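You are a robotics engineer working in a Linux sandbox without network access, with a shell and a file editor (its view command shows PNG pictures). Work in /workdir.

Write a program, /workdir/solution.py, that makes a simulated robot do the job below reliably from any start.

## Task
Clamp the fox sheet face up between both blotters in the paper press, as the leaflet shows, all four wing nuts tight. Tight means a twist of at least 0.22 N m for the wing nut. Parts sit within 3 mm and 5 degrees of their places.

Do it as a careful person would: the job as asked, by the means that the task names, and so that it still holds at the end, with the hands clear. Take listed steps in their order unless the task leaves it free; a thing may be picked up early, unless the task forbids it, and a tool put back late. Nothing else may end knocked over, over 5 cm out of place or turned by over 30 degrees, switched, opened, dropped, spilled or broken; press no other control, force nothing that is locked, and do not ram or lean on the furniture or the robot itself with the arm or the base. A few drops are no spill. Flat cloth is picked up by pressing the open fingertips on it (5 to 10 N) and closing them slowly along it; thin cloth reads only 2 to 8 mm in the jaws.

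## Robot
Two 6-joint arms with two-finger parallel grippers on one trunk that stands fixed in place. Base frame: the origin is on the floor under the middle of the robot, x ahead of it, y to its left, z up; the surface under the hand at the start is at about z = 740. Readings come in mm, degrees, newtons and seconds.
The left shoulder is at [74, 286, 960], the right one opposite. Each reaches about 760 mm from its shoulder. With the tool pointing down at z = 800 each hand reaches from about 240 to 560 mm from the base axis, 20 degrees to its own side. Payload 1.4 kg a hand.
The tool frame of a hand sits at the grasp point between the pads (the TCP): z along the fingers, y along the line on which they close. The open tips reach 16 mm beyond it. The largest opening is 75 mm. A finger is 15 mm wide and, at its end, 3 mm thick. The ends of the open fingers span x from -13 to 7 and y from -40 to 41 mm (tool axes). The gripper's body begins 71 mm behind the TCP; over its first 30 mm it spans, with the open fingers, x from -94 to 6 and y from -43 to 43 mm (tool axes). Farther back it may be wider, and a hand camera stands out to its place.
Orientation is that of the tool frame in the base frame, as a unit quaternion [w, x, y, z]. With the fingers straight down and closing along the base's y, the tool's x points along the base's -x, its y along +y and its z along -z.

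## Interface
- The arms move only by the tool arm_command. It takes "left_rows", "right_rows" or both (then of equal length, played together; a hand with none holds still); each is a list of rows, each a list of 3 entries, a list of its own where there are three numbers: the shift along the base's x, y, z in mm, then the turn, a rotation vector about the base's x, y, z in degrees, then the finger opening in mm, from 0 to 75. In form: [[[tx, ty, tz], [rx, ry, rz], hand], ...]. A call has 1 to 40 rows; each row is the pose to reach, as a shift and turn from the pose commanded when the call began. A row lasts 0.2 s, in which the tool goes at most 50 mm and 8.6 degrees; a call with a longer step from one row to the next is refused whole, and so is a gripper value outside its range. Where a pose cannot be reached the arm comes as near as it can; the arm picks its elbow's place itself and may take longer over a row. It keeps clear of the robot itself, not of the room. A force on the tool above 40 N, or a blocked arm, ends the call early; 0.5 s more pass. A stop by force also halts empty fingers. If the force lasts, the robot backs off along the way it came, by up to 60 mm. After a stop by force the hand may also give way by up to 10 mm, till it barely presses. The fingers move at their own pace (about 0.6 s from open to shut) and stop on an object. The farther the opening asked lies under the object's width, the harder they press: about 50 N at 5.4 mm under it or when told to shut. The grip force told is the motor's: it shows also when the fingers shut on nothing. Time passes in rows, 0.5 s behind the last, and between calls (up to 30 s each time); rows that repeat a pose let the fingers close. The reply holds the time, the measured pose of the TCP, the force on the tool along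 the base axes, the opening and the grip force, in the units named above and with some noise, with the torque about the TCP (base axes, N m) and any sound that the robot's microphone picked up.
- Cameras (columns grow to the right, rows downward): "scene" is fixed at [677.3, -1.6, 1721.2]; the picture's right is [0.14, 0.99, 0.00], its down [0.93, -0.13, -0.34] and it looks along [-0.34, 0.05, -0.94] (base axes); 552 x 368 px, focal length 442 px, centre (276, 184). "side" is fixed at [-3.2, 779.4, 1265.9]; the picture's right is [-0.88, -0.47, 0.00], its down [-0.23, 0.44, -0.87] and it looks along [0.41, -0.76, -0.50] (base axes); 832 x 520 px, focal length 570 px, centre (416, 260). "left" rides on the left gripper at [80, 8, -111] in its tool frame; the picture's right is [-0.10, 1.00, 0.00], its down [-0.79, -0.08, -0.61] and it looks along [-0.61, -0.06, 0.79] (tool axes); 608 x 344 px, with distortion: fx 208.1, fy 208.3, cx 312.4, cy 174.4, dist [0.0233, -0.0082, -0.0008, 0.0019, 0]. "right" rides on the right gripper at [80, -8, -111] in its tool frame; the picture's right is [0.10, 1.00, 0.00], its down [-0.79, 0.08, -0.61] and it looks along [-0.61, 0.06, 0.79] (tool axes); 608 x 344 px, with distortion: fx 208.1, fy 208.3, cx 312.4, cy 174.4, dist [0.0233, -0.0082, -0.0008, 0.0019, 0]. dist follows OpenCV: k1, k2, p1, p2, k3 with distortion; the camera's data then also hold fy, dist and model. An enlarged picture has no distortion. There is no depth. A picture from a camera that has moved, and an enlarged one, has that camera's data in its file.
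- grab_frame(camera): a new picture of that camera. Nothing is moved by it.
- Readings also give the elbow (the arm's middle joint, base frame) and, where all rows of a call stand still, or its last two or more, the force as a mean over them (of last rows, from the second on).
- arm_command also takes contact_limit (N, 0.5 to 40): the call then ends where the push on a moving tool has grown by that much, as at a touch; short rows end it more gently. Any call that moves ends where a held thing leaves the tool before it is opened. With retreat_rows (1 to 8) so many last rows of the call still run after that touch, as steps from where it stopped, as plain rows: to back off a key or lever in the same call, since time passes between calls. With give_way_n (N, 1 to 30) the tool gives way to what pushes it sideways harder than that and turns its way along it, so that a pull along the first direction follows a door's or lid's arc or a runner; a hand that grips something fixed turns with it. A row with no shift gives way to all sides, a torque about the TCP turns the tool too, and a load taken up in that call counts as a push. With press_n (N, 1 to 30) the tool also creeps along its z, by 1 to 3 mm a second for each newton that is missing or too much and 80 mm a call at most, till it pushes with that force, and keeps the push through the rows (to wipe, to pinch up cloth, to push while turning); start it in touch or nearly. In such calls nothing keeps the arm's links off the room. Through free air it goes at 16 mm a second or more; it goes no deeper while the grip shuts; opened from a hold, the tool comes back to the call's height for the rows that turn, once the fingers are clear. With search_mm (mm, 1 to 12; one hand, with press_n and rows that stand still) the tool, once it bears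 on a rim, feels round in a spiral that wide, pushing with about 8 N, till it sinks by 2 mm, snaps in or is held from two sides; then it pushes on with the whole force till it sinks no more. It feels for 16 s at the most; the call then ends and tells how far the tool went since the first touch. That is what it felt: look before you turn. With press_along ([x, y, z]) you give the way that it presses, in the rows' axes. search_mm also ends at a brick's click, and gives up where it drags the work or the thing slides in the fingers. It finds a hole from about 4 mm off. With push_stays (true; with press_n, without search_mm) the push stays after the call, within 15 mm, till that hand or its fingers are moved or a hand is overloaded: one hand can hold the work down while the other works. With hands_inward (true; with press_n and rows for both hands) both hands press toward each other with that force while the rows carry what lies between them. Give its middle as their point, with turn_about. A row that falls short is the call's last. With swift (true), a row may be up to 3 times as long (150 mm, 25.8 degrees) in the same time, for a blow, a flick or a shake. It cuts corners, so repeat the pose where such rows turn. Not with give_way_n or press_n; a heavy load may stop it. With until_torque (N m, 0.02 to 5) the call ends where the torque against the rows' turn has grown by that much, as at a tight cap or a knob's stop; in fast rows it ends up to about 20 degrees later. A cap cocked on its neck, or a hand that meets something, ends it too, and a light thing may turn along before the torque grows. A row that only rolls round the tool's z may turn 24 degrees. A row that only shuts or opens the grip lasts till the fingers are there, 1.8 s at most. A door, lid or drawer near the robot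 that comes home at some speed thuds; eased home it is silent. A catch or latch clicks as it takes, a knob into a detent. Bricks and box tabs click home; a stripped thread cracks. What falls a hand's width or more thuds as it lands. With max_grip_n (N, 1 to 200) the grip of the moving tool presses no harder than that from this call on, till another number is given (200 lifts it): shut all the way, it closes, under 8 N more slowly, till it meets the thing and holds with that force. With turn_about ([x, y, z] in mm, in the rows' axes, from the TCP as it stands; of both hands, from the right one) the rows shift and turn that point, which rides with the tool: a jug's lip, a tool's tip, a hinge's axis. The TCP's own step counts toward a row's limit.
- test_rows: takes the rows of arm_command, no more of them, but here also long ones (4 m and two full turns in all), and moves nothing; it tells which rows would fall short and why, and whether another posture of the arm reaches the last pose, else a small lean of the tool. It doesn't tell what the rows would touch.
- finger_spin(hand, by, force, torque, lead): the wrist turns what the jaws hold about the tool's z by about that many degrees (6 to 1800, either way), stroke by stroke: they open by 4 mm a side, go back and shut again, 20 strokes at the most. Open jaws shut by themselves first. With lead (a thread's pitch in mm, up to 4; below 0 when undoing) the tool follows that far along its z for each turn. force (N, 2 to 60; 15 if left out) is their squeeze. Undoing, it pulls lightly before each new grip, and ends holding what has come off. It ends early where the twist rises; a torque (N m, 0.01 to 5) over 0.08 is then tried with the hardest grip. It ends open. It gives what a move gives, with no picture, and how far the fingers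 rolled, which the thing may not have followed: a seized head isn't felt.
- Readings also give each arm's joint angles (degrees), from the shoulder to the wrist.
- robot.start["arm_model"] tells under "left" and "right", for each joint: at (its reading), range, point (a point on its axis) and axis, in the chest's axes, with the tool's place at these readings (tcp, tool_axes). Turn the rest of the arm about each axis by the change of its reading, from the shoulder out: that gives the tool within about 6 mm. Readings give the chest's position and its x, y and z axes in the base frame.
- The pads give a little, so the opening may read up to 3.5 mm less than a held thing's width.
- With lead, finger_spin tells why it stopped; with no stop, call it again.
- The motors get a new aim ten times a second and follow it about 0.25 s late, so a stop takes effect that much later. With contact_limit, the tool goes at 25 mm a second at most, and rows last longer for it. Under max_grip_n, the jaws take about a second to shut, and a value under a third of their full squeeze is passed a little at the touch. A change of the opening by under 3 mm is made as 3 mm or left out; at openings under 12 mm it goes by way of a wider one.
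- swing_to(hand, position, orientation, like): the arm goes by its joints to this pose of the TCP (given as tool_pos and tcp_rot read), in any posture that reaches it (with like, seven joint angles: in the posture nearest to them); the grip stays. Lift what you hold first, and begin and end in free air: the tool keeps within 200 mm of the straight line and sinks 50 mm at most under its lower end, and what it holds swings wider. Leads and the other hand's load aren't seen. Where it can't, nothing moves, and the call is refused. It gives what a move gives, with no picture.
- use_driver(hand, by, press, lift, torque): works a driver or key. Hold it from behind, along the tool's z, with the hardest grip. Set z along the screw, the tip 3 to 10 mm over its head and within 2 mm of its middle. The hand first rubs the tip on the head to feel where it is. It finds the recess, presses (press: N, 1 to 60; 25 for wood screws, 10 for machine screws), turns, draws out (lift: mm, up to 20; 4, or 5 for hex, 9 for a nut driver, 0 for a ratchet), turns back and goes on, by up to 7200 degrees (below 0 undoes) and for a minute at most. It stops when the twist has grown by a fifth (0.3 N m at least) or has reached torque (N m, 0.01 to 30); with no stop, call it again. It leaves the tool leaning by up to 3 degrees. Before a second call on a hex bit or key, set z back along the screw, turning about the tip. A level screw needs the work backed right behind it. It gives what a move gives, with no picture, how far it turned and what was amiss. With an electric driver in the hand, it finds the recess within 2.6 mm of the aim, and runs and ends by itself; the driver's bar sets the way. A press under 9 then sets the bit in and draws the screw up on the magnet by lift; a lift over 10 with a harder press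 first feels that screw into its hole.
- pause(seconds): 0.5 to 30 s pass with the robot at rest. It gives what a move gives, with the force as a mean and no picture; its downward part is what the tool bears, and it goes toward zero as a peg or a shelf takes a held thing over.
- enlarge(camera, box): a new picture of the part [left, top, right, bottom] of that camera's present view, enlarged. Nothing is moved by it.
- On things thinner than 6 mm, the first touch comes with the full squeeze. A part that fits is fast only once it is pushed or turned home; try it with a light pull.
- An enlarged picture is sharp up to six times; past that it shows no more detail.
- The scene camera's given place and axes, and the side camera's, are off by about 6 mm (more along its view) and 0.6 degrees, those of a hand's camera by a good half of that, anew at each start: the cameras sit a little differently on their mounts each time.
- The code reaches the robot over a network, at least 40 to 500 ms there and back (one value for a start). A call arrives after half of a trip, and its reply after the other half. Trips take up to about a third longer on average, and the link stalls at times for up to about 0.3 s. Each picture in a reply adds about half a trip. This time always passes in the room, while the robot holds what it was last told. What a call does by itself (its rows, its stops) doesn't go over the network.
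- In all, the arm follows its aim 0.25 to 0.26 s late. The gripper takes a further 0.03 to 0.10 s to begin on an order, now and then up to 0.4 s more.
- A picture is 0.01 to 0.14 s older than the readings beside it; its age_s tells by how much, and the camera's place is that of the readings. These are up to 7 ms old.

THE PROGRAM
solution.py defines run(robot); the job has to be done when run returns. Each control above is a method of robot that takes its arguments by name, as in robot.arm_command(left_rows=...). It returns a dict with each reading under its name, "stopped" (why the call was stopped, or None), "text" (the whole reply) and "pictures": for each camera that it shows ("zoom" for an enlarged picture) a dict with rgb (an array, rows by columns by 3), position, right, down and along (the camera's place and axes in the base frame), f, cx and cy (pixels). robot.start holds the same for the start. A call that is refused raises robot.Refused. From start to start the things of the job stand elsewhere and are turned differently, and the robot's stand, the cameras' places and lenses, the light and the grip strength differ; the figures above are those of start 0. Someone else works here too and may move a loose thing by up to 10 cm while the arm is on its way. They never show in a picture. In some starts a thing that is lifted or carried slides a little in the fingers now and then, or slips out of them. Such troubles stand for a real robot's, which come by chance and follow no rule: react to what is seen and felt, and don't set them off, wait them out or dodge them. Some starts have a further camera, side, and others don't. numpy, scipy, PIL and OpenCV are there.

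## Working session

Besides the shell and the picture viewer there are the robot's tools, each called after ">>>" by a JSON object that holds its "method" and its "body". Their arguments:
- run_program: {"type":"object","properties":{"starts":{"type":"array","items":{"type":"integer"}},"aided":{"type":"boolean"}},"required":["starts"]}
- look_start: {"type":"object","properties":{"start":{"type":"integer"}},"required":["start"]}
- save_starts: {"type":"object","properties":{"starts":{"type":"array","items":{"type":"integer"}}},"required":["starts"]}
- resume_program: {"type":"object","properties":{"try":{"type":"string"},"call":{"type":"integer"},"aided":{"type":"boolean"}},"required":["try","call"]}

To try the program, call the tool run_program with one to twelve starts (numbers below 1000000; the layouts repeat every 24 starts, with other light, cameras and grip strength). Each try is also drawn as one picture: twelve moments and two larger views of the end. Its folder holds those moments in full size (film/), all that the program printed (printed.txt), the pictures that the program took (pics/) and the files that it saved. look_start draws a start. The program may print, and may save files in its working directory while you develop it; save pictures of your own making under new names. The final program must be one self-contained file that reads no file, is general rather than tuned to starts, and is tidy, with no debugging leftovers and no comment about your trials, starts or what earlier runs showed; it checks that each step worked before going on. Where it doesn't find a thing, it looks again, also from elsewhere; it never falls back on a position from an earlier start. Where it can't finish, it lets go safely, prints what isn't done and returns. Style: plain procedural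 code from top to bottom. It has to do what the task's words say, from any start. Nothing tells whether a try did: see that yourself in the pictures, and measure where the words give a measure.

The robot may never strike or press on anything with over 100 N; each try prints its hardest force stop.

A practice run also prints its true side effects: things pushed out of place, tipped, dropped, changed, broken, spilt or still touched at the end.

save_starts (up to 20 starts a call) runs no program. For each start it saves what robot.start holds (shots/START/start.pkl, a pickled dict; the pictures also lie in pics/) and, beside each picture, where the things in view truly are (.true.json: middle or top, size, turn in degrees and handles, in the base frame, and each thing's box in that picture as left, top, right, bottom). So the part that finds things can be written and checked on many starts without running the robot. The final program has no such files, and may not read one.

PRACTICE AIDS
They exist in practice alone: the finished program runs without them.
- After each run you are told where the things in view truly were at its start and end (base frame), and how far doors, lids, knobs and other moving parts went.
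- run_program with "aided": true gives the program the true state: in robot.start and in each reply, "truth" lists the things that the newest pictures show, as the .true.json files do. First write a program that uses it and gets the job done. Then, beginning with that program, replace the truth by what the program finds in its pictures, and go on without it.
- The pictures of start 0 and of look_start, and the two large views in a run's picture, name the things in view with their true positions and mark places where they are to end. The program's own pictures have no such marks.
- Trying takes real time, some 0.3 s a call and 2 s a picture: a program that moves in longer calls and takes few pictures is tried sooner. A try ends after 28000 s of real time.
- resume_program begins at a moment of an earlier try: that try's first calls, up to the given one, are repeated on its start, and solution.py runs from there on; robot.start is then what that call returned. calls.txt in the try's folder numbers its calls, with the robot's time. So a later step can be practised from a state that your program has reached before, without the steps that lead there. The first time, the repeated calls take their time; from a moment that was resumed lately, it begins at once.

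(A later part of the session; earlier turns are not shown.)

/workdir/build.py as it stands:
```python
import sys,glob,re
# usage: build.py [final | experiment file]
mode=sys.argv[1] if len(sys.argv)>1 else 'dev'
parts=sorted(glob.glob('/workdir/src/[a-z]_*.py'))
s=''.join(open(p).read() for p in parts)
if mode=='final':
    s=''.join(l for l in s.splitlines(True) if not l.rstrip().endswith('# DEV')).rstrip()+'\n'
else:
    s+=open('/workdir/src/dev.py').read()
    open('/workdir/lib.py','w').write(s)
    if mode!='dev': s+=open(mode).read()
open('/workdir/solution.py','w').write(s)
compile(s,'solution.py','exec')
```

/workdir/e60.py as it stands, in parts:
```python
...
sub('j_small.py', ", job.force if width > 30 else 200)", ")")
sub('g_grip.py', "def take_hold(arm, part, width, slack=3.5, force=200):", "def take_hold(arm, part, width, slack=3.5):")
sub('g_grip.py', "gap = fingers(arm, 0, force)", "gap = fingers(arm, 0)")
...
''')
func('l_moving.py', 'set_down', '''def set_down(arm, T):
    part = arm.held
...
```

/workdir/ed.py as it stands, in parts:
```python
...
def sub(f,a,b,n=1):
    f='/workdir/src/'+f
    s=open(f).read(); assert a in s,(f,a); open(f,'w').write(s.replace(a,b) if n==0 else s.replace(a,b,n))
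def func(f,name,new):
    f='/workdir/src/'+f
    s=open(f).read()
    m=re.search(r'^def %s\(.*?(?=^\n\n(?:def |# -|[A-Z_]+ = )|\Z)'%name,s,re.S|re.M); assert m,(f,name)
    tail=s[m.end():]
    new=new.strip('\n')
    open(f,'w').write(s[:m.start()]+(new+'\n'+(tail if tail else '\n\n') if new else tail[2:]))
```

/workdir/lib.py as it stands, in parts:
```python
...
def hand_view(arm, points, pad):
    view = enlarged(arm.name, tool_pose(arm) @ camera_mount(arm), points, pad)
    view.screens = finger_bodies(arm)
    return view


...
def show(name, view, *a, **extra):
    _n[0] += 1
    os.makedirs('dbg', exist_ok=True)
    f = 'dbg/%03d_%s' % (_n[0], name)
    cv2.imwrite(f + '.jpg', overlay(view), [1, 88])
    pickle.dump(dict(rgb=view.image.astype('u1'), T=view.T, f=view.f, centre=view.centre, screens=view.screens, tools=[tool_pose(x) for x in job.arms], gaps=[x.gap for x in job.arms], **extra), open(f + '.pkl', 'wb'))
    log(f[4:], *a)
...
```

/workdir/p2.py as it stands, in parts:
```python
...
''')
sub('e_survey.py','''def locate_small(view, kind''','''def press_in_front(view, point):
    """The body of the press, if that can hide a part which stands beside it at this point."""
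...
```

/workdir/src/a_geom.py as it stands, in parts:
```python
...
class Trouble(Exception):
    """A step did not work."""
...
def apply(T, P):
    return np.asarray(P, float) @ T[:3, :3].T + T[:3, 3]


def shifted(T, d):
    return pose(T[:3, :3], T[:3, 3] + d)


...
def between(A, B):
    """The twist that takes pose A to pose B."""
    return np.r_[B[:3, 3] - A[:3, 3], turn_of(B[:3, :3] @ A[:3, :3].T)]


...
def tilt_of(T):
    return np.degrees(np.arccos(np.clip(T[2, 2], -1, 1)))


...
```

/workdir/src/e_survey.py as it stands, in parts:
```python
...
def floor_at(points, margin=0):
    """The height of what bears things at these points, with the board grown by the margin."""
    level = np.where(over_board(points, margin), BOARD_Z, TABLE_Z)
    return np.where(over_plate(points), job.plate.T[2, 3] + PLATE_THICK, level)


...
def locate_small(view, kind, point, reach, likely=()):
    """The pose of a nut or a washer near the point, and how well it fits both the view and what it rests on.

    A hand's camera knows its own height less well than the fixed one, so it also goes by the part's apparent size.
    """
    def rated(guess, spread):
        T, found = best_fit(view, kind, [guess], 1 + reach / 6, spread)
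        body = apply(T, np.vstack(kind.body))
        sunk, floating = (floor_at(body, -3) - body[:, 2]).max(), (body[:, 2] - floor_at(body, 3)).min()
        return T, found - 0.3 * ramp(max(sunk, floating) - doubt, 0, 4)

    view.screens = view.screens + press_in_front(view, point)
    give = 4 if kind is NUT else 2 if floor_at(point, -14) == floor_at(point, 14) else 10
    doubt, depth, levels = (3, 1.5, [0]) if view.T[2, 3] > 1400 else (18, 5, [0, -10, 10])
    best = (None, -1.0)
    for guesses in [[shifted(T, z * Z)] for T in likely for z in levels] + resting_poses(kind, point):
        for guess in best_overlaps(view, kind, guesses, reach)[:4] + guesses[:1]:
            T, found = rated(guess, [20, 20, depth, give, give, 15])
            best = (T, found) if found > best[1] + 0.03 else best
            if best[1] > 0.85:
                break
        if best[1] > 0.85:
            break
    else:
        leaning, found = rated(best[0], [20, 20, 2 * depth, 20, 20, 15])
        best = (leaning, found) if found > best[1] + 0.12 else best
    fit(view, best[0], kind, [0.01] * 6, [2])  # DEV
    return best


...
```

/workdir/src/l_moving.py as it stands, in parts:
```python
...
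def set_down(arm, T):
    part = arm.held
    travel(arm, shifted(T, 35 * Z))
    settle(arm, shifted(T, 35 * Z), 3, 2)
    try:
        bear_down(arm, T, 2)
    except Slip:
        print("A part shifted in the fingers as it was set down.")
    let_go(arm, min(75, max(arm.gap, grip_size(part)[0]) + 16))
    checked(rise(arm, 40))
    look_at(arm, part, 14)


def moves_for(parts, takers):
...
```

```bash
cd /workdir && cat src/a_geom.py src/b_arm.py
```

```text
"""Loads the paper press: blotter, fox sheet, blotter, plate, washers, wing nuts.

Lengths are in mm and angles in degrees. A pose is a 4 x 4 matrix. The fixed camera finds
the parts; each arm is calibrated against the outline on the press base, and its hand
camera guides every grasp and every insertion.
"""
import itertools
import re
from types import SimpleNamespace

import cv2
import numpy as np
from scipy.optimize import least_squares
from scipy.spatial.transform import Rotation

X, Y, Z = np.eye(3)
FLIP = np.diag([-1.0, 1.0, -1.0])

# Heights; the board's top is taken as the datum and the arms are calibrated to it.
TABLE_Z, BOARD_Z, BASE_Z = 740.0, 748.0, 770.5

# Half sizes and other dimensions of the parts.
BOARD, TRUNK = (160.0, 395.0), (177.0, 422.0, 850.0)
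PRESS = (118.0, 95.0)
OUTLINE = (85.7, 64.9)
STUDS = np.array([[98.0, 75, 0], [-98, 75, 0], [-98, -75, 0], [98, -75, 0]])
STUD_HEIGHT = 34.5
PLATE_THICK = 12.0
HANDLE, HANDLE_TOP = (50.0, 11.0), 38.0

job = SimpleNamespace()


class Trouble(Exception):
    """A step did not work."""


class Slip(Trouble):
    """What was held has left the fingers."""


# ---------------------------------------------------------------- geometry

def rot(axis, degrees):
    return cv2.Rodrigues(np.radians(degrees) * np.asarray(axis, float))[0]


def turn_of(R):
    return Rotation.from_matrix(R).as_rotvec(degrees=True)


def unit(v):
    v = np.asarray(v, float)
    return v / (np.linalg.norm(v, axis=-1, keepdims=True) + 1e-12)


def pose(R, p):
    T = np.eye(4)
    T[:3, :3], T[:3, 3] = R, p
    return T


def flat(x, y, z, yaw=0.0):
    return pose(rot(Z, yaw), [x, y, z])


def inv(T):
    return pose(T[:3, :3].T, -T[:3, :3].T @ T[:3, 3])


def apply(T, P):
    return np.asarray(P, float) @ T[:3, :3].T + T[:3, 3]


def shifted(T, d):
    return pose(T[:3, :3], T[:3, 3] + d)


def twisted(T, d):
    """T shifted by d[:3] and turned about its own origin by the rotation vector d[3:]."""
    return pose(rot(d[3:], 1) @ T[:3, :3], T[:3, 3] + d[:3])


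def turned(T, point, axis, degrees):
    R = rot(axis, degrees)
    return pose(R @ T[:3, :3], point + R @ (T[:3, 3] - point))


def between(A, B):
    """The twist that takes pose A to pose B."""
    return np.r_[B[:3, 3] - A[:3, 3], turn_of(B[:3, :3] @ A[:3, :3].T)]


def heading(v):
    return np.degrees(np.arctan2(v[1], v[0]))


def wrap(degrees, period=360):
    return (degrees + period / 2) % period - period / 2


def tilt_of(T):
    return np.degrees(np.arccos(np.clip(T[2, 2], -1, 1)))


def levelled(T, z):
    return flat(T[0, 3], T[1, 3], z, heading(T[:3, 0]))


def pointing_down(yaw=0.0, lean=0.0):
    """Fingers down, the camera behind them as seen along yaw, the tips leaning ahead."""
    return rot(Z, yaw) @ rot(Y, -lean) @ FLIP


def ramp(x, low, high):
    return np.clip((x - low) / (high - low), 0, 1)


def box_distance(T, half, P):
    d = np.abs(apply(inv(T), P)) - half
    return np.linalg.norm(np.maximum(d, 0), axis=-1) + np.minimum(d.max(-1), 0)


def box_points(half, step):
    axes = [np.linspace(-h, h, int(2 * h / step) + 2) if h > 1.5 else [0.0] for h in half]
    return np.array(list(itertools.product(*axes)))


# ---------------------------------------------------------------- arm model

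JOINT_RANGE = np.array([[-148, 148], [-88, 118], [-88, 85], [-178, -2], [-88, 88], [-118, 118.0]])
UPPER_ARM, FOREARM, WRIST, HAND = 264.0, np.array([245.0, 0, 60]), 74.0, np.array([44.0, 0, 166.3])
FRICTION_BAND = np.array([0.19, 0.7, 0.45, 0.35, 0.34, 0.34])
GEAR_PLAY = 0.15
SOFTNESS = np.array([0.8, 0.8, 0.8, 5.7, 5.7, 5.7])
# Spread of the arm's errors: joint zeros, sag, place of the arm, mount of its camera.
ERROR_SPREAD = np.array([1, 1, 2, 3, 3, 2, 0.01, 0.1, 0.3, 0.5, 0.4, 0.01,
                         15, 15, 15, 4, 4, 4, 0.4, 0.4, 0.4])


def chain(arm, q):
    """Points on the joint axes, the axes and the tool pose for joint angles q."""
    R1 = rot(Z, q[0])
    R2, R3, R4 = (R1 @ rot(Y, pitch) for pitch in np.cumsum(q[1:4]))
    R5 = R4 @ rot(X, q[4])
    R6 = R5 @ rot(Z, q[5]) @ FLIP
    steps = [arm.root, R1 @ [20, 0, 0], R2[:, 2] * UPPER_ARM, R3 @ FOREARM, -R4[:, 2] * WRIST, 0 * Z]
    points = np.cumsum(steps, axis=0)
    axes = np.array([Z, R1[:, 1], R1[:, 1], R1[:, 1], R4[:, 0], R5[:, 2]])
    return points, axes, pose(R6, points[5] + R6 @ HAND)


def forward(arm, q):
    return chain(arm, q)[2]


def levers(arm, q, point=0 * Z):
    """For each joint, how far a degree moves the point that lies at this offset from the TCP."""
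    points, axes, T = chain(arm, q)
    return np.radians(np.cross(axes, T[:3, 3] + point - points))


def inverse(arm, T):
    """Joint angles for a tool pose, and how many mm the arm is short of full stretch."""
    wrist = T[:3, 3] - T[:3, :3] @ HAND - arm.root
    pan = heading(wrist)
    M = rot(Z, -pan) @ T[:3, :3] @ FLIP
    pitch, side, roll = np.degrees([np.arctan2(M[0, 2], M[2, 2]), np.arcsin(np.clip(-M[1, 2], -1, 1)),
                                    np.arctan2(M[1, 0], M[1, 1])])
    v = rot(Z, -pan) @ wrist - [20, 0, 0] + rot(Y, pitch)[:, 2] * WRIST
    span, fore = np.hypot(v[0], v[2]), np.linalg.norm(FOREARM)
    bend = np.arccos(np.clip((span ** 2 - UPPER_ARM ** 2 - fore ** 2) / (2 * UPPER_ARM * fore), -1, 1))
    lift = np.degrees(np.arctan2(v[0], v[2]) - np.arctan2(fore * np.sin(bend), UPPER_ARM + fore * np.cos(bend)))
    elbow = np.degrees(bend - np.arctan2(FOREARM[0], FOREARM[2]))
    return np.array([pan, lift, elbow, pitch - lift - elbow, side, roll]), UPPER_ARM + fore - span


def gravity_torques(arm, q):
    points, axes, T = chain(arm, q)
    masses = [(1, 1.4, points[1:3].mean(0)), (2, 1.0, points[2:4].mean(0)), (4, 0.9, points[4]),
              (5, 0.7, points[4] + 85 * T[:3, 2])]
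    torques = np.zeros(6)
    for joint, kg, centre in masses:
        torques[:joint + 1] += (np.cross(centre - points, -0.00981 * kg * Z) * axes).sum(1)[:joint + 1]
    return torques - [0, 7, 4, 0, 0, 0]


def load_torques(arm, q):
    """The joint torques from the burden, the force that is expected on the tool."""
    return np.degrees(levers(arm, q)) @ arm.burden / 1000 if arm.burden.any() else np.zeros(6)


def joint_errors(arm, q):
    return arm.errors[:6] + arm.errors[6:12] * (gravity_torques(arm, q) + load_torques(arm, q))


def true_pose(arm, q, play=0.0):
    return shifted(forward(arm, q + joint_errors(arm, q) + play * np.eye(6)[0]), arm.errors[12:15])


def joints_for(arm, T):
    """Joint readings that truly put the tool at T, and the room left to the arm's limits."""
    q, spare = inverse(arm, shifted(T, -arm.errors[12:15]))
    q = q - joint_errors(arm, q - arm.errors[:6])
    room = np.minimum(q - JOINT_RANGE[:, 0], JOINT_RANGE[:, 1] - q).min() - 1.5
    return q, min(room, spare - 3, (q[2] + 64) / 2)


def tool_pose(arm):
    return true_pose(arm, arm.q, arm.play)


def camera_mount(arm):
    return twisted(arm.mount, arm.errors[15:])


def read_pose(reading, name):
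    w, x, y, z = reading[name + "_tcp_rot"]
    return pose(Rotation.from_quat([x, y, z, w]).as_matrix(), reading[name + "_tool_pos"])


def read_joints(arm, reading):
    """The joint angles, from their own readings and the finer one of the tool's position."""
    signs = [-arm.side, 1, 1, 1, arm.side, arm.side]
    q = (np.delete(reading[arm.name + "_joint angles"], 2) - [0, 0, 90, 90, 90, 0]) * signs
    L = levers(arm, q)
    return q + L @ np.linalg.solve(L.T @ L + 4 * np.eye(3), reading[arm.name + "_tool_pos"] - forward(arm, q)[:3, 3])


def make_arm(name):
    start = job.robot.start
    first_axis = start["arm_model"][name]["point"][0]
    T = read_pose(start, name)
    arm = SimpleNamespace(name=name, side=1 if name == "left" else -1, command=T, errors=np.zeros(21),
                          root=np.add(start["chest position"], [first_axis[0], first_axis[1], 0]),
                          mount=inv(T) @ camera_pose(start["pictures"][name]), play=0.0,
                          opening=75.0, held=None, hold=None, load=None, burden=0 * Z, sag=np.zeros(6),
                          adrift=False, calibrated=False)
    arm.q = read_joints(arm, start)
    return arm


def note(reply):
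    """Takes over the readings of a reply."""
    for arm in job.arms:
        if arm.name + "_tool_pos" in reply:
            q = read_joints(arm, reply)
            arm.play = np.clip(arm.play - (q[0] - arm.q[0]), -GEAR_PLAY, GEAR_PLAY)
            arm.q, arm.angles = q, list(reply[arm.name + "_joint angles"])
            arm.gap = reply[arm.name + "_finger_gap"]
            arm.force = np.array(reply.get(arm.name + "_mean force", reply[arm.name + "_wrist_force"]))
            arm.torque = np.array(reply[arm.name + "_wrist_torque"])
    return reply


# ---------------------------------------------------------------- clearance

def hand_balls(opening):
    """Balls (x, y, z, radius) that fill the hand, in tool axes."""
    finger = [(4, 1.5, 14, 2), (-3, 1.5, 14, 2), (3, 2.5, 5, 3), (-11, 2.5, 4, 3), (2, 3.5, -6, 4),
              (-19, 3.5, -6, 4), (0, 6, -20, 6), (-16, 6, -20, 6), (-32, 5, -20, 6), (-4, 10, -38, 10),
              (-26, 10, -38, 10), (-48, 9, -40, 9), (-6, 16, -57, 12), (-34, 16, -57, 12),
              (-62, 16, -57, 12), (-86, 16, -57, 11)]
    balls = [(x, s * (y + opening / 2), z, r) for x, y, z, r in finger for s in (1, -1)]
    balls += [(x, y, -78, 12) for x in (-5, -32, -60, -86) for y in (-32, 0, 32)]
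    balls += [(-44, 0, z, 31) for z in (-105, -135)] + [(-44, 0, -170, 40), (-84, 0, -100, 16)]
    balls += [(x, 0, -124, 10) for x in (10, 35, 60)] + [(87, 0, -121, 20)]
    return np.array(balls, float)


def tool_balls(T, opening, load=None):
    balls = hand_balls(opening)
    if load is not None:
        balls = np.vstack([balls, load])
    return np.c_[apply(T, balls[:, :3]), balls[:, 3]]


def arm_balls(arm, q, opening, load=None):
    points, axes, T = chain(arm, q + arm.errors[:6])
    links = [points[2] + f * (points[3] - points[2]) for f in (0, 0.25, 0.5, 0.75, 1)]
    links += [points[4] + 45 * axes[4], points[1:3].mean(0)]
    balls = np.vstack([np.c_[links, np.full(len(links), 42.0)], tool_balls(T, opening, load)])
    return balls + np.r_[arm.errors[12:15], 0]


def clearances(balls, skip=()):
    """For each thing of the room, the least distance to it from the balls."""
    return np.array([(box_distance(T, half, balls[..., :3]) - balls[..., 3]).min(-1)
                     for name, (T, half) in obstacles().items() if not name.startswith(tuple(skip))])


def clearance(balls, skip=()):
    return clearances(balls, skip).min()


def arms_apart(arm, balls):
    other = job.arms[arm is job.arms[0]]
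    theirs = arm_balls(other, other.q, other.opening, other.load)[::2]
    ours = balls.reshape(-1, 4)[::3]
    return (np.linalg.norm(ours[:, None, :3] - theirs[:, :3], axis=2) - ours[:, 3:] - theirs[:, 3]).min()


def posture_ok(arm, T, opening, margin, skip=(), load=None):
    q, room = joints_for(arm, T)
    return room > 0 and clearance(arm_balls(arm, q, opening, load), skip) > margin


def leg_clear(arm, qa, qb, margin):
    """Whether the joints can go straight from qa to qb; less room is asked to things close to the ends."""
    for degrees in (12, 1.5):
        steps = int(np.abs((qb - qa) * [1.5, 1.5, 1.2, 1, 1, 0.6]).max() / degrees) + 2
        balls = np.array([arm_balls(arm, q, arm.opening, arm.load) for q in np.linspace(qa, qb, steps)])
        room = clearances(balls)
        if (room.min(1) < np.minimum(margin, room[:, [0, -1]].min(1) - 1)).any() or arms_apart(arm, balls) < 25:
            return False
    return True


def plan(arm, goal, margin=22):
    """Joint waypoints from the present posture to the goal that keep clear of the room."""
    def raised(q, height, back):
        T = true_pose(arm, q)
        inward = unit((arm.root - T[:3, 3]) * [1, 1, 0])
        high = joints_for(arm, shifted(T, height * Z + back * inward))[0]
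        return np.clip(high, JOINT_RANGE[:, 0] + [4, 4, 26, 4, 4, 4], JOINT_RANGE[:, 1] - 4)

    lifts = [(0, 0), (35, 0), (80, 10), (140, 30), (210, 60)]
    pairs = sorted(itertools.product(lifts, lifts), key=lambda p: p[0][0] + p[1][0])
    routes = [[raised(arm.q, *a)] * (a[0] > 0) + [raised(goal, *b)] * (b[0] > 0) for a, b in pairs]
    for a, b in pairs:
        first, last = raised(arm.q, *a), raised(goal, *b)
        for folded in ([5, -5, -85], [-10, 0, -75]):
            middle = (first + last) / 2
            middle[1:4] = folded
            routes.append([first, middle, last])
    known = {}
    ends = clearances(np.array([arm_balls(arm, q, arm.opening, arm.load) for q in (arm.q, goal)]))
    for route in routes:
        points = [arm.q] + route + [goal]
        room = clearances(np.array([arm_balls(arm, q, arm.opening, arm.load) for q in points]))
        if (room.min(1) < np.minimum(margin, ends.min(1) - 1)).any():
            continue
        for qa, qb in zip(points, points[1:]):
            key = (qa.tobytes(), qb.tobytes())
            if key not in known:
                known[key] = leg_clear(arm, qa, qb, margin)
            if not known[key]:
                break
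        else:
            return points[1:]
    if margin > 8:
        return plan(arm, goal, margin / 2)
    raise Trouble("no clear way for the %s arm" % arm.name)


# ---------------------------------------------------------------- motion

def send(arm, commands, opening=None, **options):
    """Plays commanded tool poses as rows and returns the last reply."""
    if opening is not None:
        arm.opening = float(np.clip(opening, 0, 75))
    for first in range(0, len(commands), 40):
        part = commands[first:first + 40]
        steps = [between(arm.command, T) for T in part]
        rows = [[d[:3].tolist(), d[3:].tolist(), arm.opening] for d in steps]
        reply = note(job.robot.arm_command(**{arm.name + "_rows": rows}, **options))
        record(arm, [arm.command] + part, options)  # DEV
        arm.command = part[-1]
        if reply["stopped"]:
            arm.command, arm.adrift = forward(arm, arm.q), True
            break
        short = re.search(r"out of reach.*?row (\d+)", reply["text"])
        if short:
            arm.command, arm.adrift = part[min(int(short[1]), len(part)) - 1], True
            break
    return reply


def joint_rows(arm, waypoints, speed, start=None):
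    """Commanded poses along joint waypoints at up to speed mm a row, eased at both ends."""
    points = [inverse(arm, arm.command)[0] if start is None else start] + list(waypoints)
    fine = [points[0]]
    for qa, qb in zip(points, points[1:]):
        count = int(np.abs(qb - qa).max() / 2) + 1
        fine += [qa + (qb - qa) * (i + 1) / count for i in range(count)]
    poses = [forward(arm, q) for q in fine]
    steps = np.array([between(A, B) for A, B in zip(poses, poses[1:])])
    cost = np.maximum(np.linalg.norm(steps[:, :3], axis=1) / speed,
                      np.linalg.norm(steps[:, 3:], axis=1) / min(8.0, speed / 3))
    along = np.r_[0, np.cumsum(cost + 1e-9)]
    count = int(along[-1]) + 1
    pace = np.r_[0.5, np.ones(count - 1), 0.5] if count > 2 else np.ones(count)
    marks = np.cumsum(pace) / pace.sum() * along[-1]
    return [forward(arm, np.array([np.interp(m, along, joint) for joint in np.transpose(fine)])) for m in marks]


def against_friction(arm, goal, start):
    """The joint command that ends at the goal readings although the joints drag."""
    command = goal + arm.sag + FRICTION_BAND * np.clip((goal - start) / 0.12, -1, 1) - SOFTNESS * load_torques(arm, goal)
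    return np.clip(command, JOINT_RANGE[:, 0] + 0.3, JOINT_RANGE[:, 1] - 0.3)


def goal_joints(arm, T):
    q, room = joints_for(arm, T)
    if room < -30:
        raise Trouble("out of the %s arm's reach" % arm.name)
    q[0] -= np.clip(arm.play - 3 * (q[0] - arm.play - arm.q[0]), -GEAR_PLAY, GEAR_PLAY)
    return q


def checked(reply):
    if reply["stopped"]:
        raise (Slip if "left the tool" in reply["stopped"] else Trouble)("the arm was stopped: " + reply["stopped"])
    return reply


def regain(arm):
    """Sets the commanded pose anew, in free air: it drifts over many calls, and is lost where one ends early."""
    T = forward(arm, against_friction(arm, arm.q, arm.q))
    x, y, z, w = Rotation.from_matrix(T[:3, :3]).as_quat()
    try:
        note(job.robot.swing_to(hand=arm.name, position=T[:3, 3].tolist(), orientation=[w, x, y, z], like=arm.angles))
    except job.robot.Refused as refusal:  # DEV
        return log("REGAIN refused", refusal)  # DEV
    except job.robot.Refused:
        return
    log("regain", arm.name, arm.adrift, between(T, forward(arm, arm.q)))  # DEV
    arm.command, arm.adrift = T, False


def travel_joints(arm, goal, speed=46):
    """Goes to a posture in free air by a clear way, slowing down at its corners."""
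    regain(arm)
    route, rows = plan(arm, goal), []
    route = [against_friction(arm, end, start) for start, end in zip([arm.q] + route, route)]
    for start, end in zip([None] + route, route):
        rows += joint_rows(arm, [end], speed, start)
    return checked(send(arm, rows))


def travel(arm, T, opening=None, speed=46):
    """Takes the tool to a pose in free air, with the other arm folded away."""
    if opening is not None and abs(opening - arm.opening) > 2:
        arm.opening = opening
    park(job.arms[arm is job.arms[0]])
    return travel_joints(arm, goal_joints(arm, T), speed)


def glide_route(arm, poses):
    """Joint commands that take the tool along straight lines through the poses."""
    route, here, q = [], tool_pose(arm), arm.q
    for T in poses:
        d = between(here, T)
        count = int(max(np.linalg.norm(d[:3]) / 8, np.linalg.norm(d[3:]) / 4)) + 1
        for i in range(count):
            goal = goal_joints(arm, twisted(here, d * (i + 1) / count))
            route.append(against_friction(arm, goal, q))
            q = goal
        here = T
    return route


def glide(arm, *poses, opening=None, speed=20, **options):
    return send(arm, joint_rows(arm, glide_route(arm, poses), speed), opening, **options)


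def wrist_step(arm, shift):
    """The change of the wrist's joints that shifts the tool so in the level."""
    L = levers(arm, arm.q + arm.errors[:6], 10 * tool_pose(arm)[:3, 2])[3:5, :2]
    return np.r_[0, 0, 0, np.linalg.solve(L @ L.T + 0.3 * np.eye(2), L @ shift), 0]


def settle(arm, T, within=0.8, tries=6):
    """Corrects the command until the readings put the tool at T; the wrist takes up the last bit."""
    for _ in range(tries):
        if arm.adrift:
            regain(arm)
        off = between(tool_pose(arm), T)
        aside, close = np.hypot(*off[:2]), abs(off[2]) < 1 + within and np.linalg.norm(off[3:]) < 1.4
        if close and aside < within:
            return
        goal = goal_joints(arm, T)
        if close and aside < 3:
            goal = arm.q + wrist_step(arm, off[:2])
        moving = np.abs(goal - arm.q) > 0.05
        command = np.where(moving, against_friction(arm, goal, arm.q), inverse(arm, arm.command)[0])
        checked(send(arm, joint_rows(arm, [command], 20)))
        limit = 0.4 + np.linalg.norm(arm.burden) / 3
        arm.sag = np.clip(arm.sag + 0.3 * (goal - arm.q) * moving, -limit, limit)
    log("settle gave up", between(tool_pose(arm), T))  # DEV


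def trim(arm, miss):
    """Takes up with the wrist alone the level miss that the function tells; the other joints rest in their friction."""
    leads, each = np.outer([0, 0.3, -0.3], np.ones(6)), np.arange(6)
    for _ in range(8):
        log("trim", miss())  # DEV
        step = -wrist_step(arm, miss())
        way = (np.sign(step) * (np.abs(step) > [1, 1, 1, 0.11, 0.14, 1])).astype(int)
        if not way.any():
            return
        goal = arm.q + step * np.abs(way)
        checked(send(arm, [forward(arm, goal + leads[way, each] - SOFTNESS * load_torques(arm, goal))] * 2))
        leads[way, each] += 0.7 * (goal - arm.q) * np.abs(way)


def dip(arm, depth):
    """Lowers the tool by the shoulder alone, which keeps it on a known arc however the joints stick."""
    turn = FRICTION_BAND[1] - depth / levers(arm, arm.q + arm.errors[:6])[1, 2]
    rest = arm.q - SOFTNESS * load_torques(arm, arm.q)
    return checked(send(arm, [forward(arm, rest + np.eye(6)[1] * a) for a in np.linspace(0, turn, int(depth / 2.5) + 3)]))


def dip_way(arm):
    """How the tool moves for each mm that it dips."""
    way = levers(arm, arm.q + arm.errors[:6])[1]
    return -way / way[2]


def fingers(arm, opening):
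    """Opens or shuts the fingers and returns the gap."""
    send(arm, [arm.command], opening)
    return arm.gap


def park(arm):
    """Folds the arm away to its own side, out of the fixed camera's view of the board."""
    goal = np.array([85 * arm.side, -5, 5, -20, 0, 0.0])
    if np.abs(goal - arm.q).max() > 5:
        travel_joints(arm, goal)
```

```bash
cd /workdir && cat src/c_vis.py src/dev.py off.py ed.py; cat t49.py t20.py t46.py
```

```text
# ---------------------------------------------------------------- pictures

def camera_pose(picture):
    axes = np.c_[picture["right"], picture["down"], picture["along"]]
    return pose(Rotation.from_matrix(axes).as_matrix(), picture["position"])


def make_view(picture, T):
    return SimpleNamespace(image=picture["rgb"].astype("f4"), T=T, f=picture["f"],
                           centre=np.array([picture["cx"], picture["cy"]]), screens=[])


def project(view, P):
    Q = (np.asarray(P, float) - view.T[:3, 3]) @ view.T[:3, :3]
    return Q[..., :2] / np.maximum(Q[..., 2:], 1) * view.f + view.centre


def back_project(view, pixels, z):
    """Where the rays through the pixels meet the level z."""
    xy = (np.asarray(pixels, float) - view.centre) / view.f
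    rays = np.concatenate([xy, np.ones_like(xy[..., :1])], -1) @ view.T[:3, :3].T
    return view.T[:3, 3] + rays * (z - view.T[2, 3]) / rays[..., 2:]


def sample(image, pixels):
    grid = (pixels.reshape(len(pixels), -1, 2) - 0.5).astype("f4")
    values = cv2.remap(image, grid, None, cv2.INTER_LINEAR, borderMode=cv2.BORDER_REPLICATE)
    return values.reshape(pixels.shape[:-1] + image.shape[2:])


def enlarged(camera, T, points, pad):
    """An enlarged picture, from a camera at pose T, that holds the points and pad mm round them."""
    whole = make_view(job.robot.start["pictures"][camera], T)
    size = np.array(whole.image.shape[1::-1], float)
    points = np.reshape(points, (-1, 3))
    pixels = project(whole, points)
    border = pad * whole.f / max(60, apply(inv(T), points)[:, 2].mean())
    low, high = np.clip(pixels.min(0) - border, 0, size), np.clip(pixels.max(0) + border, 0, size)
    half = size / 2 * np.clip(((high - low) / size).max(), 1 / 6, 0.97)
    middle = np.clip((low + high) / 2, half, size - half)
    box = [int(round(v)) for v in np.r_[middle - half, middle + half]]
    return make_view(job.robot.enlarge(camera=camera, box=box)["pictures"]["zoom"], T)


def finger_bodies(arm):
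    rim = np.array([[7, 0, 17], [-6, 0, 17], [7, 4, 17], [-6, 4, 17], [7, 17, -30], [7, 0, -30],
                    [-48, 0, -30], [-48, 8, -30]]) + arm.gap / 2 * Y
    return [apply(tool_pose(arm), rim * [1, side, 1]) for side in (1, -1)]


def arm_bodies(arm, q):
    """Convex bodies round the gripper, its camera and the forearm."""
    T, joints = true_pose(arm, q), chain(arm, q + arm.errors[:6])[0] + arm.errors[12:15]
    return [apply(T, block((52, 45), -200, -30) - 45 * X), apply(T, block((55, 20), -142, -100) + 55 * X),
            (joints[2:5, None] + 36 * np.vstack([np.eye(3), -np.eye(3)])).reshape(-1, 3)]


def scene_view(points, pad):
    view = enlarged("scene", job.scene_pose, points, pad)
    for arm in job.arms:
        view.screens += finger_bodies(arm) + arm_bodies(arm, arm.q)
    return view


def hand_view(arm, points, pad):
    view = enlarged(arm.name, tool_pose(arm) @ camera_mount(arm), points, pad)
    view.screens = finger_bodies(arm)
    return view


def in_sight(view, P, border=3):
    pixels = project(view, P)
    return ((pixels > border) & (pixels < np.array(view.image.shape[1::-1]) - border)).all(-1)


# ---------------------------------------------------------------- colours

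def tints(colour):
    """Logarithms of red over green, blue over green, and green."""
    logs = np.log(colour + 4)
    return logs[..., 0] - logs[..., 1], logs[..., 2] - logs[..., 1], logs[..., 1]


def woody(colour):
    red, blue, _ = tints(colour)
    return ramp(red - blue, 0.10, 0.22) * ramp(red, 0.0, 0.06)


def brassy(colour):
    red, blue, _ = tints(colour)
    return ramp(-blue, 0.12, 0.35) * ramp(-blue - 1.5 * red, -0.05, 0.12)


def bluish(colour):
    red, blue, _ = tints(colour)
    return ramp(blue - red, 0.2, 0.32) * ramp(blue, 0.04, 0.1)


def steely(colour):
    return ramp(colour[..., 2] / (colour[..., 0] + 10), 0.6, 0.85) * ramp(colour[..., 2], 40, 90)


def greenness(colour):
    red, blue, _ = tints(colour)
    return -red - blue / 2


def darkness(colour):
    return (5.5 - tints(colour)[2]) * (1 - woody(colour) / 4)


def contrast(a, b):
    return np.abs(a - b).sum(-1) / (a + b + 20).sum(-1)


# An edge rule rates the colours just inside, on and just outside a supposed edge.

def dark_line(inside, on, outside):
    sides = np.minimum(inside[..., 1], outside[..., 1])
    return np.clip((sides - on[..., 1]) / (sides + 10), 0, 1) * np.maximum(woody(inside), woody(outside))


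def any_edge(inside, on, outside):
    return contrast(inside, outside)


def dark_inside(inside, on, outside):
    return np.maximum((outside - inside).sum(-1), 0) / (inside + outside + 20).sum(-1)


def grey_inside(inside, on, outside):
    less_green = (greenness(outside) - greenness(inside) - 0.04) * ramp(outside[..., 1], 15, 40) * (1 - woody(inside))
    return np.maximum(dark_inside(inside, on, outside), less_green / 2)


def green_inside(inside, on, outside):
    return contrast(inside, outside) * ramp(greenness(inside) - greenness(outside), 0, 0.08) * (1 - woody(outside))


def bluer(a, b):
    (red, blue, _), (other_red, other_blue, _) = tints(a), tints(b)
    return ramp(blue - red - other_blue + other_red, 0.05, 0.18) * ramp(blue - red, 0, 0.12)


def blue_inside(inside, on, outside):
    return contrast(inside, outside) * np.maximum(bluish(inside), bluer(inside, outside))


def blue_outside(inside, on, outside):
    return contrast(inside, outside) * bluer(outside, inside)


def shaded_outside(inside, on, outside):
    (red, blue, green), (other_red, other_blue, other_green) = tints(inside), tints(outside)
    step = green - np.minimum(other_green, tints(on)[2])
    return step * (1 - ramp(np.abs(blue - red - other_blue + other_red), 0.08, 0.16))


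def wood_inside(inside, on, outside):
    return contrast(inside, outside) * woody(inside)


def wood_outside(inside, on, outside):
    return contrast(inside, outside) * woody(outside)


def brass_inside(inside, on, outside):
    return contrast(inside, outside) * np.maximum(brassy(inside) - 0.7 * brassy(outside), 0)


# development aids
import pickle, time, os
np.set_printoptions(precision=2, suppress=True, linewidth=200)
_n = [0]
def log(*a):
    with open('log.txt', 'a') as f:
        print('[%.0f #%d]' % (getattr(job, 'now', 0), getattr(job, 'calls', 0)), *[('%.2f' % x if isinstance(x, (float, np.floating)) else x) for x in a], file=f)
def overlay(view):
    im = np.ascontiguousarray(view.image[:, :, ::-1].astype('u1'))
    v, uv, w, g = getattr(job, 'last_fit', (None,) * 4)
    if v is view:
        for p, gg, ww in zip(uv, g, w):
            if abs(p).max() < 5000: cv2.circle(im, (int(p[0]), int(p[1])), 1, (0, 255, 0) if gg > .3 else (0, 0, 255) if ww > .3 else (255, 0, 0), -1)
    return im
def show(name, view, *a, **extra):
    _n[0] += 1
    os.makedirs('dbg', exist_ok=True)
    f = 'dbg/%03d_%s' % (_n[0], name)
    cv2.imwrite(f + '.jpg', overlay(view), [1, 88])
    pickle.dump(dict(rgb=view.image.astype('u1'), T=view.T, f=view.f, centre=view.centre, screens=view.screens, tools=[tool_pose(x) for x in job.arms], gaps=[x.gap for x in job.arms], **extra), open(f + '.pkl', 'wb'))
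    log(f[4:], *a)
def load_view(f):
    d = pickle.load(open(f, 'rb'))
    return SimpleNamespace(image=d['rgb'].astype('f4'), **d)
class Spy:
    def __init__(s, r): s.r = r; s.start = r.start; s.Refused = r.Refused; job.calls = 0; job.truth = r.start.get('truth')
    def __getattr__(s, k):
        def call(**kw):
            job.calls += 1
            r = getattr(s.r, k)(**kw)
            job.now = r.get('time_s', getattr(job, 'now', 0))
            if r.get('truth'): job.truth = r['truth']
            odd = [l for l in r['text'].split('\n') if not l.startswith(('time_s', 'left_', 'right_', 'chest', 'left joints', 'right joints', 'taken')) and 'times; it has' not in l]
            if odd: log('   >>', k, ' | '.join(odd)[:400])
            return r
        return call
KINDS = dict(NUT=NUT, WASHER=WASHER, PLATE=PLATE, BLOTTER=BLOTTER, FOX=FOX)
class _P(pickle.Pickler):
    def persistent_id(s, o):
        for k, v in KINDS.items():
            if o is v: return k
class _U(pickle.Unpickler):
    def persistent_load(s, k): return KINDS[k]
def snapshot(name):
    d = {k: v for k, v in vars(job).items() if k not in ('robot', 'last_fit')}
    with open('state_%s.pkl' % name, 'wb') as f: _P(f).dump((d, job.robot.start))
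    log('snapshot', name)
def load_state(f):
    d, start = _U(open(f, 'rb')).load()
    vars(job).update(d)
    for a in job.arms: a.burden = getattr(a, 'burden', 0 * Z)
    for k, v in dict(setbacks=0, chance=np.random.default_rng(0), home=None, stacked=3, surveyed=True, troubled=False, closed=job.plate.state=='laid').items():
        if not hasattr(job, k): setattr(job, k, v)
    if not hasattr(job, 'seats'): job.seats = new_seats()
    return start
def restore(robot, f):
    start = load_state(f); calls = job.calls
    now = robot.start
    job.robot = Spy(robot); job.robot.start = start; job.calls = calls
    if 'left_tool_pos' in now: note(now)
def truth(name):
    return [t for t in job.truth if t['name'] == name]
def shot(name, cam, P, pad):
    if cam == 'side': v = enlarged('side', camera_pose(job.robot.start['pictures']['side']), P, pad)
    elif cam == 'scene': v = scene_view(P, pad)
    else: v = hand_view(cam, P, pad)
    show(name, v); return v
def record(arm, part, options):
    with open('moves.pkl', 'ab') as f: pickle.dump((arm.name, np.array([inverse(arm, T)[0] for T in part]), arm.q, arm.held and arm.held.kind.half[0], arm.force, arm.torque, arm.gap, list(options)), f)
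def rel(*names):
    if not job.truth: return
    job.robot.grab_frame(camera='scene')
    if not truth('press base'): return log('TRUE no base')
    b=truth('press base')[0]
    log('TRUE',b['centre'][:2],b['yaw'],[(t['name'][-5:],np.subtract(t['centre'],b['centre']).tolist(),wrap(t['yaw']-b['yaw'],180),t['tilt']) for name in names for t in truth(name) if t['tilt'] not in (88,92) and t is not b])

def resume(robot, name):
    import glob
    best = None
    for f in sorted(glob.glob('/workdir/runs/*/state_%s.pkl' % name))[::-1][:60]:
        d, _ = _U(open(f, 'rb')).load()
        miss = abs(d['now'] - robot.start['time_s'])
        if best is None or miss < best[0]: best = (miss, f)
        if miss < 1.2: break
    restore(robot, best[1]); log('RESUMED', best[1][14:], best[0])

def tr(name,near):
    job.robot.grab_frame(camera='scene')
    c=[t for t in job.truth if t['name']==name]
    if not c: log('TRUE none',name);return
    t=min(c,key=lambda t:np.linalg.norm(np.subtract(t['centre'],near)))
    log('TRUE',t['name'],t['centre'],t.get('yaw'),t.get('tilt'))
    return t

def probe(arm, seat):
    foot, gap, wings = come_to_nut(arm, seat)
    take_hub(arm, foot, wings_at(arm, foot, wings)[0])
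    q0 = arm.q.copy(); c0 = inverse(arm, arm.command)[0]; out = []
    for k in range(1, 30):
        T = turned(forward(arm, c0), forward(arm, q0)[:3, 3], Z, -1.2 * k)
        send(arm, [T, T, T])
        out.append((round(float(q0[5] - arm.q[5]), 1), round(float(arm.torque[2]), 2)))
        if arm.torque[2] > 0.6: break
    log('PROBE', seat.index, out)
    send(arm, [forward(arm, arm.q)]); fingers(arm, NUT_OPENING)
    log('PROBE went', wings - see_nut(arm, seat, foot, gap, wings + np.arange(0, 180, 15))[2])
    rise(arm, 35)
# offline job state from the saved truth
from lib import *
import json,glob,lib
class FR:
    Refused=Exception
def things(s):
    d={}
    for f in glob.glob(f'shots/{s}/pics/*.true.json'):
        t=json.load(open(f));th=t if isinstance(t,list) else t.get('things',t)
        for x in th: d[(x['name'],tuple(x['centre']))]=x
    return list(d.values())
def setup(s):
    job.truth=None;job.surveyed=True;job.home=None;job.setbacks=0;job.chance=np.random.default_rng(0)
    r=FR();r.start=pickle.load(open(f'shots/{s}/start.pkl','rb'));job.robot=r
    job.arms=[make_arm('left'),make_arm('right')];note(r.start)
    for a in job.arms: a.q=np.array([85*a.side,-5,5,-20,0,0.]);a.command=forward(a,a.q)
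    job.scene_pose=camera_pose(r.start['pictures']['scene'])
    th=things(s);g=lambda n:[x for x in th if x['name']==n]
    h=dict(centre=np.add(g('fox sheet')[0]['centre'],[0,-49,0]),yaw=-90);job.board=flat(h['centre'][0]-45,h['centre'][1]+260,748,0)
    b=g('press base')[0];job.base=flat(*b['centre'][:2],BASE_Z,b['yaw']+90)
    job.base=job.base@flat(0,0,0,0 if b['size'][0]<b['size'][1] else 90)
    p=g('press plate')[0];job.plate=new_part(PLATE,flat(*p['centre'][:2],748,p['yaw']+(90 if p['size'][0]<p['size'][1] else 0)))
    job.rack=flat(*h['centre'][:2],748,h['yaw']+90)
    job.sheets=[new_part(k,slot_pose(job.rack,i),'racked') for i,(k,_,_) in enumerate(SLOTS)]
    job.washers=[]
    for w in g('spacer washer'):
        c=np.array(w['centre']);T=flat(*c)
        if w.get('tilt',0)>10:
            l=apply(inv(job.board),c);ax=int(np.argmax(np.abs(l[:2])-BOARD));dn=job.board[:3,ax]*np.sign(l[ax])
            T=pose(rot(np.cross(Z,dn),w['tilt']),c)
        job.washers.append(new_part(WASHER,T))
    job.nuts=[]
    for n in g('wing nut'):
        c=n['centre']
        job.nuts.append(new_part(NUT,flat(c[0],c[1],748+8,n['yaw'])@pose(rot(X,-90),-10*Y) if n.get('tilt',0)>45 else flat(c[0],c[1],748,n['yaw'])))
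lib.log=lambda *a:print(*[('%.1f'%x if isinstance(x,(float,np.floating)) else x) for x in a])
def after_sheets():
    for i,sh in enumerate(job.sheets): sh.T=sheet_places(i)[0];sh.state='laid'
import re
def sub(f,a,b,n=1):
    f='/workdir/src/'+f
    s=open(f).read(); assert a in s,(f,a); open(f,'w').write(s.replace(a,b) if n==0 else s.replace(a,b,n))
def func(f,name,new):
    f='/workdir/src/'+f
    s=open(f).read()
    m=re.search(r'^def %s\(.*?(?=^\n\n(?:def |# -|[A-Z_]+ = )|\Z)'%name,s,re.S|re.M); assert m,(f,name)
    tail=s[m.end():]
    new=new.strip('\n')
    open(f,'w').write(s[:m.start()]+(new+'\n'+(tail if tail else '\n\n') if new else tail[2:]))
# re-run locate_small on saved hand looks with the current lib
from off import *
import sys,re,time
def nums(s): return [float(x) for x in re.findall(r'-?\d+\.?\d*(?:e-?\d+)?',s)]
lim=float(sys.argv[1]); step=int(sys.argv[2]); out=[]; k=0
for run in sorted(sum([glob.glob('runs/%s*'%r) for r in sys.argv[3:]],[])):
    if not os.path.exists(run+'/log.txt'): continue
    state=None;loaded=None;prev=None
    for l in open(run+'/log.txt'):
        b=l.split('] ',1)[1] if '] ' in l else l
        if b.startswith('snapshot'): state=b.split()[1]
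        m=re.match(r'(\d+_look) (.*)',b)
        if not m: continue
        old=nums(m[2])
        k+=1
        if old[-1]>lim or k%step: continue
        if loaded!=state: load_state(f'{run}/state_{state}.pkl'); loaded=state
        v=load_view(f'{run}/dbg/{m[1]}.pkl')
        u=project(v,apply(v.guess,4*Z)).astype(int); r=int(25*pixels_per_mm(v,v.guess))
        patch=v.image[max(0,u[1]-r):u[1]+r,max(0,u[0]-r):u[0]+r]
        kind=NUT if patch.size and brassy(patch).mean()>0.04 else WASHER
        t0=time.time();T,found=locate_small(v,kind,apply(v.guess,kind.middle),18,[v.guess])
        d=between(v.guess,T)
        out.append((old[-1],found,np.linalg.norm(d[:3]-old[:3]),time.time()-t0))
        if abs(found-old[-1])>0.1 or found<0.6 or np.linalg.norm(d[:3]-old[:3])>6:
            print(run[5:],m[1],'NW'[kind is WASHER],'old',np.round(old[:6]).astype(int),old[-1],'new',d.round().astype(int),'%.2f'%found,flush=True)
            cv2.imwrite(f'pics/o_{run[-2:]}_{m[1]}.jpg',overlay(v))
o=np.array(out);print(len(o),'mean old/new',o[:,0].mean(),o[:,1].mean(),'time',o[:,3].mean())
# re-run locate_small on saved small/look views
from off import *
import sys,re,time
run=sys.argv[1]; st=sys.argv[2]; lo,hi=int(sys.argv[3]),int(sys.argv[4])
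load_state(f'{run}/state_{st}.pkl')
lines={l.split('] ',1)[1].split()[0]:l.strip() for l in open(run+'/log.txt') if re.search(r'\] \d+_(small|look)',l)}
out=[]
for f in sorted(glob.glob(run+'/dbg/*_small.pkl')+glob.glob(run+'/dbg/*_look.pkl')):
    n=f.split('/')[-1][:-4]
    if not lo<=int(n.split('_')[0])<=hi: continue
    v=load_view(f)
    c=back_project(v,np.array(v.image.shape[1::-1])/2,754)
    if 'small' in n:
        c[:2]=[float(x) for x in re.findall(r'-?\d+\.',lines[n].split(n)[1])[:2]]
    kind=NUT if sys.argv[5]=='n' else WASHER
    if (brassy(v.image).mean()>0.004)!=(kind is NUT) and 'small' in n: continue
    t0=time.time();T,found=locate_small(v,kind,c,14 if 'small' in n else 18)
    print(n,T[:3,3],'t%.0f'%tilt_of(T),'%.2f'%found,'%.1fs'%(time.time()-t0),'|',lines[n].split(n)[1][-48:])
    cv2.imwrite(f'pics/o_{n}.jpg',overlay(v))
import re,glob,sys,numpy as np
def nums(s): return [float(x) for x in re.findall(r'-?\d+\.?\d*(?:e-?\d+)?',s)]
first={'W':[], 'N':[]}
for f in sorted(sum([glob.glob('runs/%s_*/log.txt'%r) for r in sys.argv[1:]],[])):
    cur=None;seqs=[]
    for l in open(f):
        b=l.split('] ',1)[1] if '] ' in l else l
        if b.startswith(('WASHER ','NUT ')):
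            w=b.split(); cur=dict(k=b[0],arm=w[1],lean=(w[-3] if b[0]=='W' else 11),seat=(w[-2] if b[0]=='W' else w[-1]),t=[],dz=0,end='',time=l.split()[0]); seqs.append(cur)
        elif cur and re.match(r'\d+_stud',b): cur['dz']+=nums(b.split('_stud')[1])[2]
        elif cur and b.startswith('touch [') and len(nums(b))==6: cur['t'].append((nums(b)[2],nums(b)[5]))
        elif cur and b.startswith('TROUBLE'): cur['end']=b[28:60]; cur=None
        elif cur and (re.match(r'\d+_(seated|nut|washer)',b) or b.startswith(('MOVE','TOW'))): cur=None
    for s in seqs:
        if s['t']: first[s['k']].append(len(s['t']))
        if len(s['t'])>1: print(f[5:-8],s['time'],s['k'],s['arm'],s['lean'],s['seat'],'dz %.1f'%s['dz'],[t[0] for t in s['t']],s['end'])
    for s in seqs:
        if len(s['t'])==1: first.setdefault(s['k']+'z',[]).append(s['t'][0][0])
for k in 'WN': print(k,np.bincount(first[k]),np.percentile(first[k+'z'],[0,5,25,50,75,95,100]))
```

```bash
cd /workdir && cat > /tmp/e1.py <<'EOF'
import sys; sys.path.insert(0,'/workdir')
from ed import *
sub('e_survey.py','T, found = rated(guess, [20, 20, depth, give, give, 15])','T, found = rated(guess, [20, 20, depth if tilt_of(guess) < 150 else 1.5, give, give, 15])')
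func('g_grip.py','look_at','''
def to_floor(part):
    """Takes the arm's own error of height out of the pose in which its camera saw a part."""
    body = apply(part.T, np.vstack(part.kind.body))
    part.T = shifted(part.T, (floor_at(body, -3) - body[:, 2]).max() * Z)


def look_at(arm, part, reach):
    """Finds a washer or a nut anew with the hand's camera; tells whether it lies about as was thought."""
    view = hand_view(arm, apply(part.T, np.vstack(part.kind.body)), max(reach, 10) + 4)
    T, found = locate_small(view, part.kind, apply(part.T, part.kind.middle), reach, [part.T])
    show("look", view, between(part.T, T), found, guess=part.T)  # DEV
    if found < 0.5:
        raise Trouble("a part is not where it was seen")
    change, part.T = between(part.T, T), T
    same = np.hypot(*change[:2]) < 16 and np.linalg.norm(change[3:]) < 20
    if not same:
        to_floor(part)
    return same
''')
sub('l_moving.py','''    look_at(arm, part, 14)
''','''    look_at(arm, part, 14)
    to_floor(part)
''')
EOF
python3 /tmp/e1.py && python3 build.py && ls runs | tail -14 && grep -n "stud\|TROUBLE\|WASHER" runs/060_start91/log.txt | head -60
```

```text
059_start72
059_start73
060_start84
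060_start85
060_start86
060_start87
060_start88
060_start89
060_start90
060_start91
060_start92
060_start93
060_start94
060_start95
282:[381 #356] WASHER left [348.23 171.18 751.76] 80 11 2 -47.45
290:[406 #372] 133_stud [ 0.72 -3.57  0.1 ] 0.95
294:[409 #375] 135_stud [-0.02 -0.12  0.11] 1.00
298:[415 #380] WASHER left [308.4  413.19 752.14] 40 11 1 -31.26
306:[432 #392] 140_stud [ 2.76 -3.03  0.12] 0.93
311:[435 #396] 142_stud [ 0.06 -0.16  0.1 ] 0.96
315:[442 #401] WASHER left [391.55 415.81 752.3 ] 20 22 0 -20.08
323:[457 #413] 147_stud [-2.81  1.76 -0.08] 0.88
328:[460 #417] 149_stud [-0.55 -0.25 -0.22] 0.92
333:[467 #422] 151_stud [ 0.05 -1.36 -0.2 ] 0.99
339:[469 #425] 153_stud [-1.62  0.26 -0.05] 0.61
346:[472 #429] 155_stud [ 1.44 -0.66 -0.17] 1.00
357:[480 #438] 157_stud [ 0.35  0.22 -0.17] 1.00
363:[488 #444] 159_stud [ 0.51  0.35 -0.28] 0.92
371:[492 #449] 161_stud [ 0.35 -0.14 -0.3 ] 0.91
382:[500 #458] 163_stud [ 1.11 -0.51 -0.34] 0.76
421:[557 #512] 190_stud [ 3.08 -2.47  0.06] 0.76
432:[581 #527] WASHER left [391.64 293.09 751.96] 0 11 3 -32.56
440:[596 #540] 195_stud [-0.66 -0.09 -0.04] 0.96
444:[598 #543] 197_stud [ 0.43 -0.81 -0.03] 0.93
459:[626 #563] 202_stud [-1.57  2.85 -0.15] 0.83
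463:[628 #566] 204_stud [ 0.16  0.44 -0.06] 0.65
474:[636 #574] 206_stud [-0.03 -0.03 -0.01] 0.68
520:[820 #656] 218_stud [-1.93 -0.22 -0.06] 0.84
525:[823 #660] 220_stud [ 0.94  0.09 -0.13] 0.76
531:[826 #663] 222_stud [-0.05 -0.08 -0.13] 0.80
579:[1008 #749] 235_stud [-24.09 -11.32  -0.01] 0.34
580:[1008 #749] TROUBLE put_nuts Trouble('a stud is not where it was seen')
624:[1095 #823] 262_stud [ -1.7  -13.2   -0.08] 0.58
628:[1097 #826] 264_stud [ 0.12 -0.64  0.02] 0.53
637:[1103 #832] 266_stud [ 0.26  0.12 -0.02] 0.55
704:[1342 #951] 284_stud [-20.55 -10.17   0.01] 0.23
705:[1342 #951] TROUBLE put_nuts Trouble('a stud is not where it was seen')
748:[1430 #1027] 310_stud [-20.52  -9.3   -0.  ] 0.24
749:[1430 #1027] TROUBLE put_nuts Trouble('a stud is not where it was seen')
771:[1471 #1065] TROUBLE put_nuts Trouble('a part is not where it was seen')
790:[1504 #1096] TROUBLE put_nuts Trouble('a part is not where it was seen')
809:[1538 #1127] TROUBLE put_nuts Trouble('a part is not where it was seen')
828:[1572 #1158] TROUBLE put_nuts Trouble('a part is not where it was seen')
868:[1654 #1227] 388_stud [-21.35 -11.37   0.01] 0.25
869:[1654 #1227] TROUBLE put_nuts Trouble('a stud is not where it was seen')
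912:[1730 #1300] 414_stud [ -2.39 -25.44   0.02] 0.17
913:[1730 #1300] TROUBLE put_nuts Trouble('a stud is not where it was seen')
947:[1782 #1358] 437_stud [ -2.82 -27.06  -0.01] 0.23
948:[1782 #1358] TROUBLE put_nuts Trouble('a stud is not where it was seen')
986:[1858 #1422] TROUBLE put_nuts Trouble('a part is not where it was seen')
1006:[1888 #1452] TROUBLE put_nuts Trouble('a part is not where it was seen')
1029:[1925 #1487] TROUBLE put_nuts Trouble('a part is not where it was seen')
```

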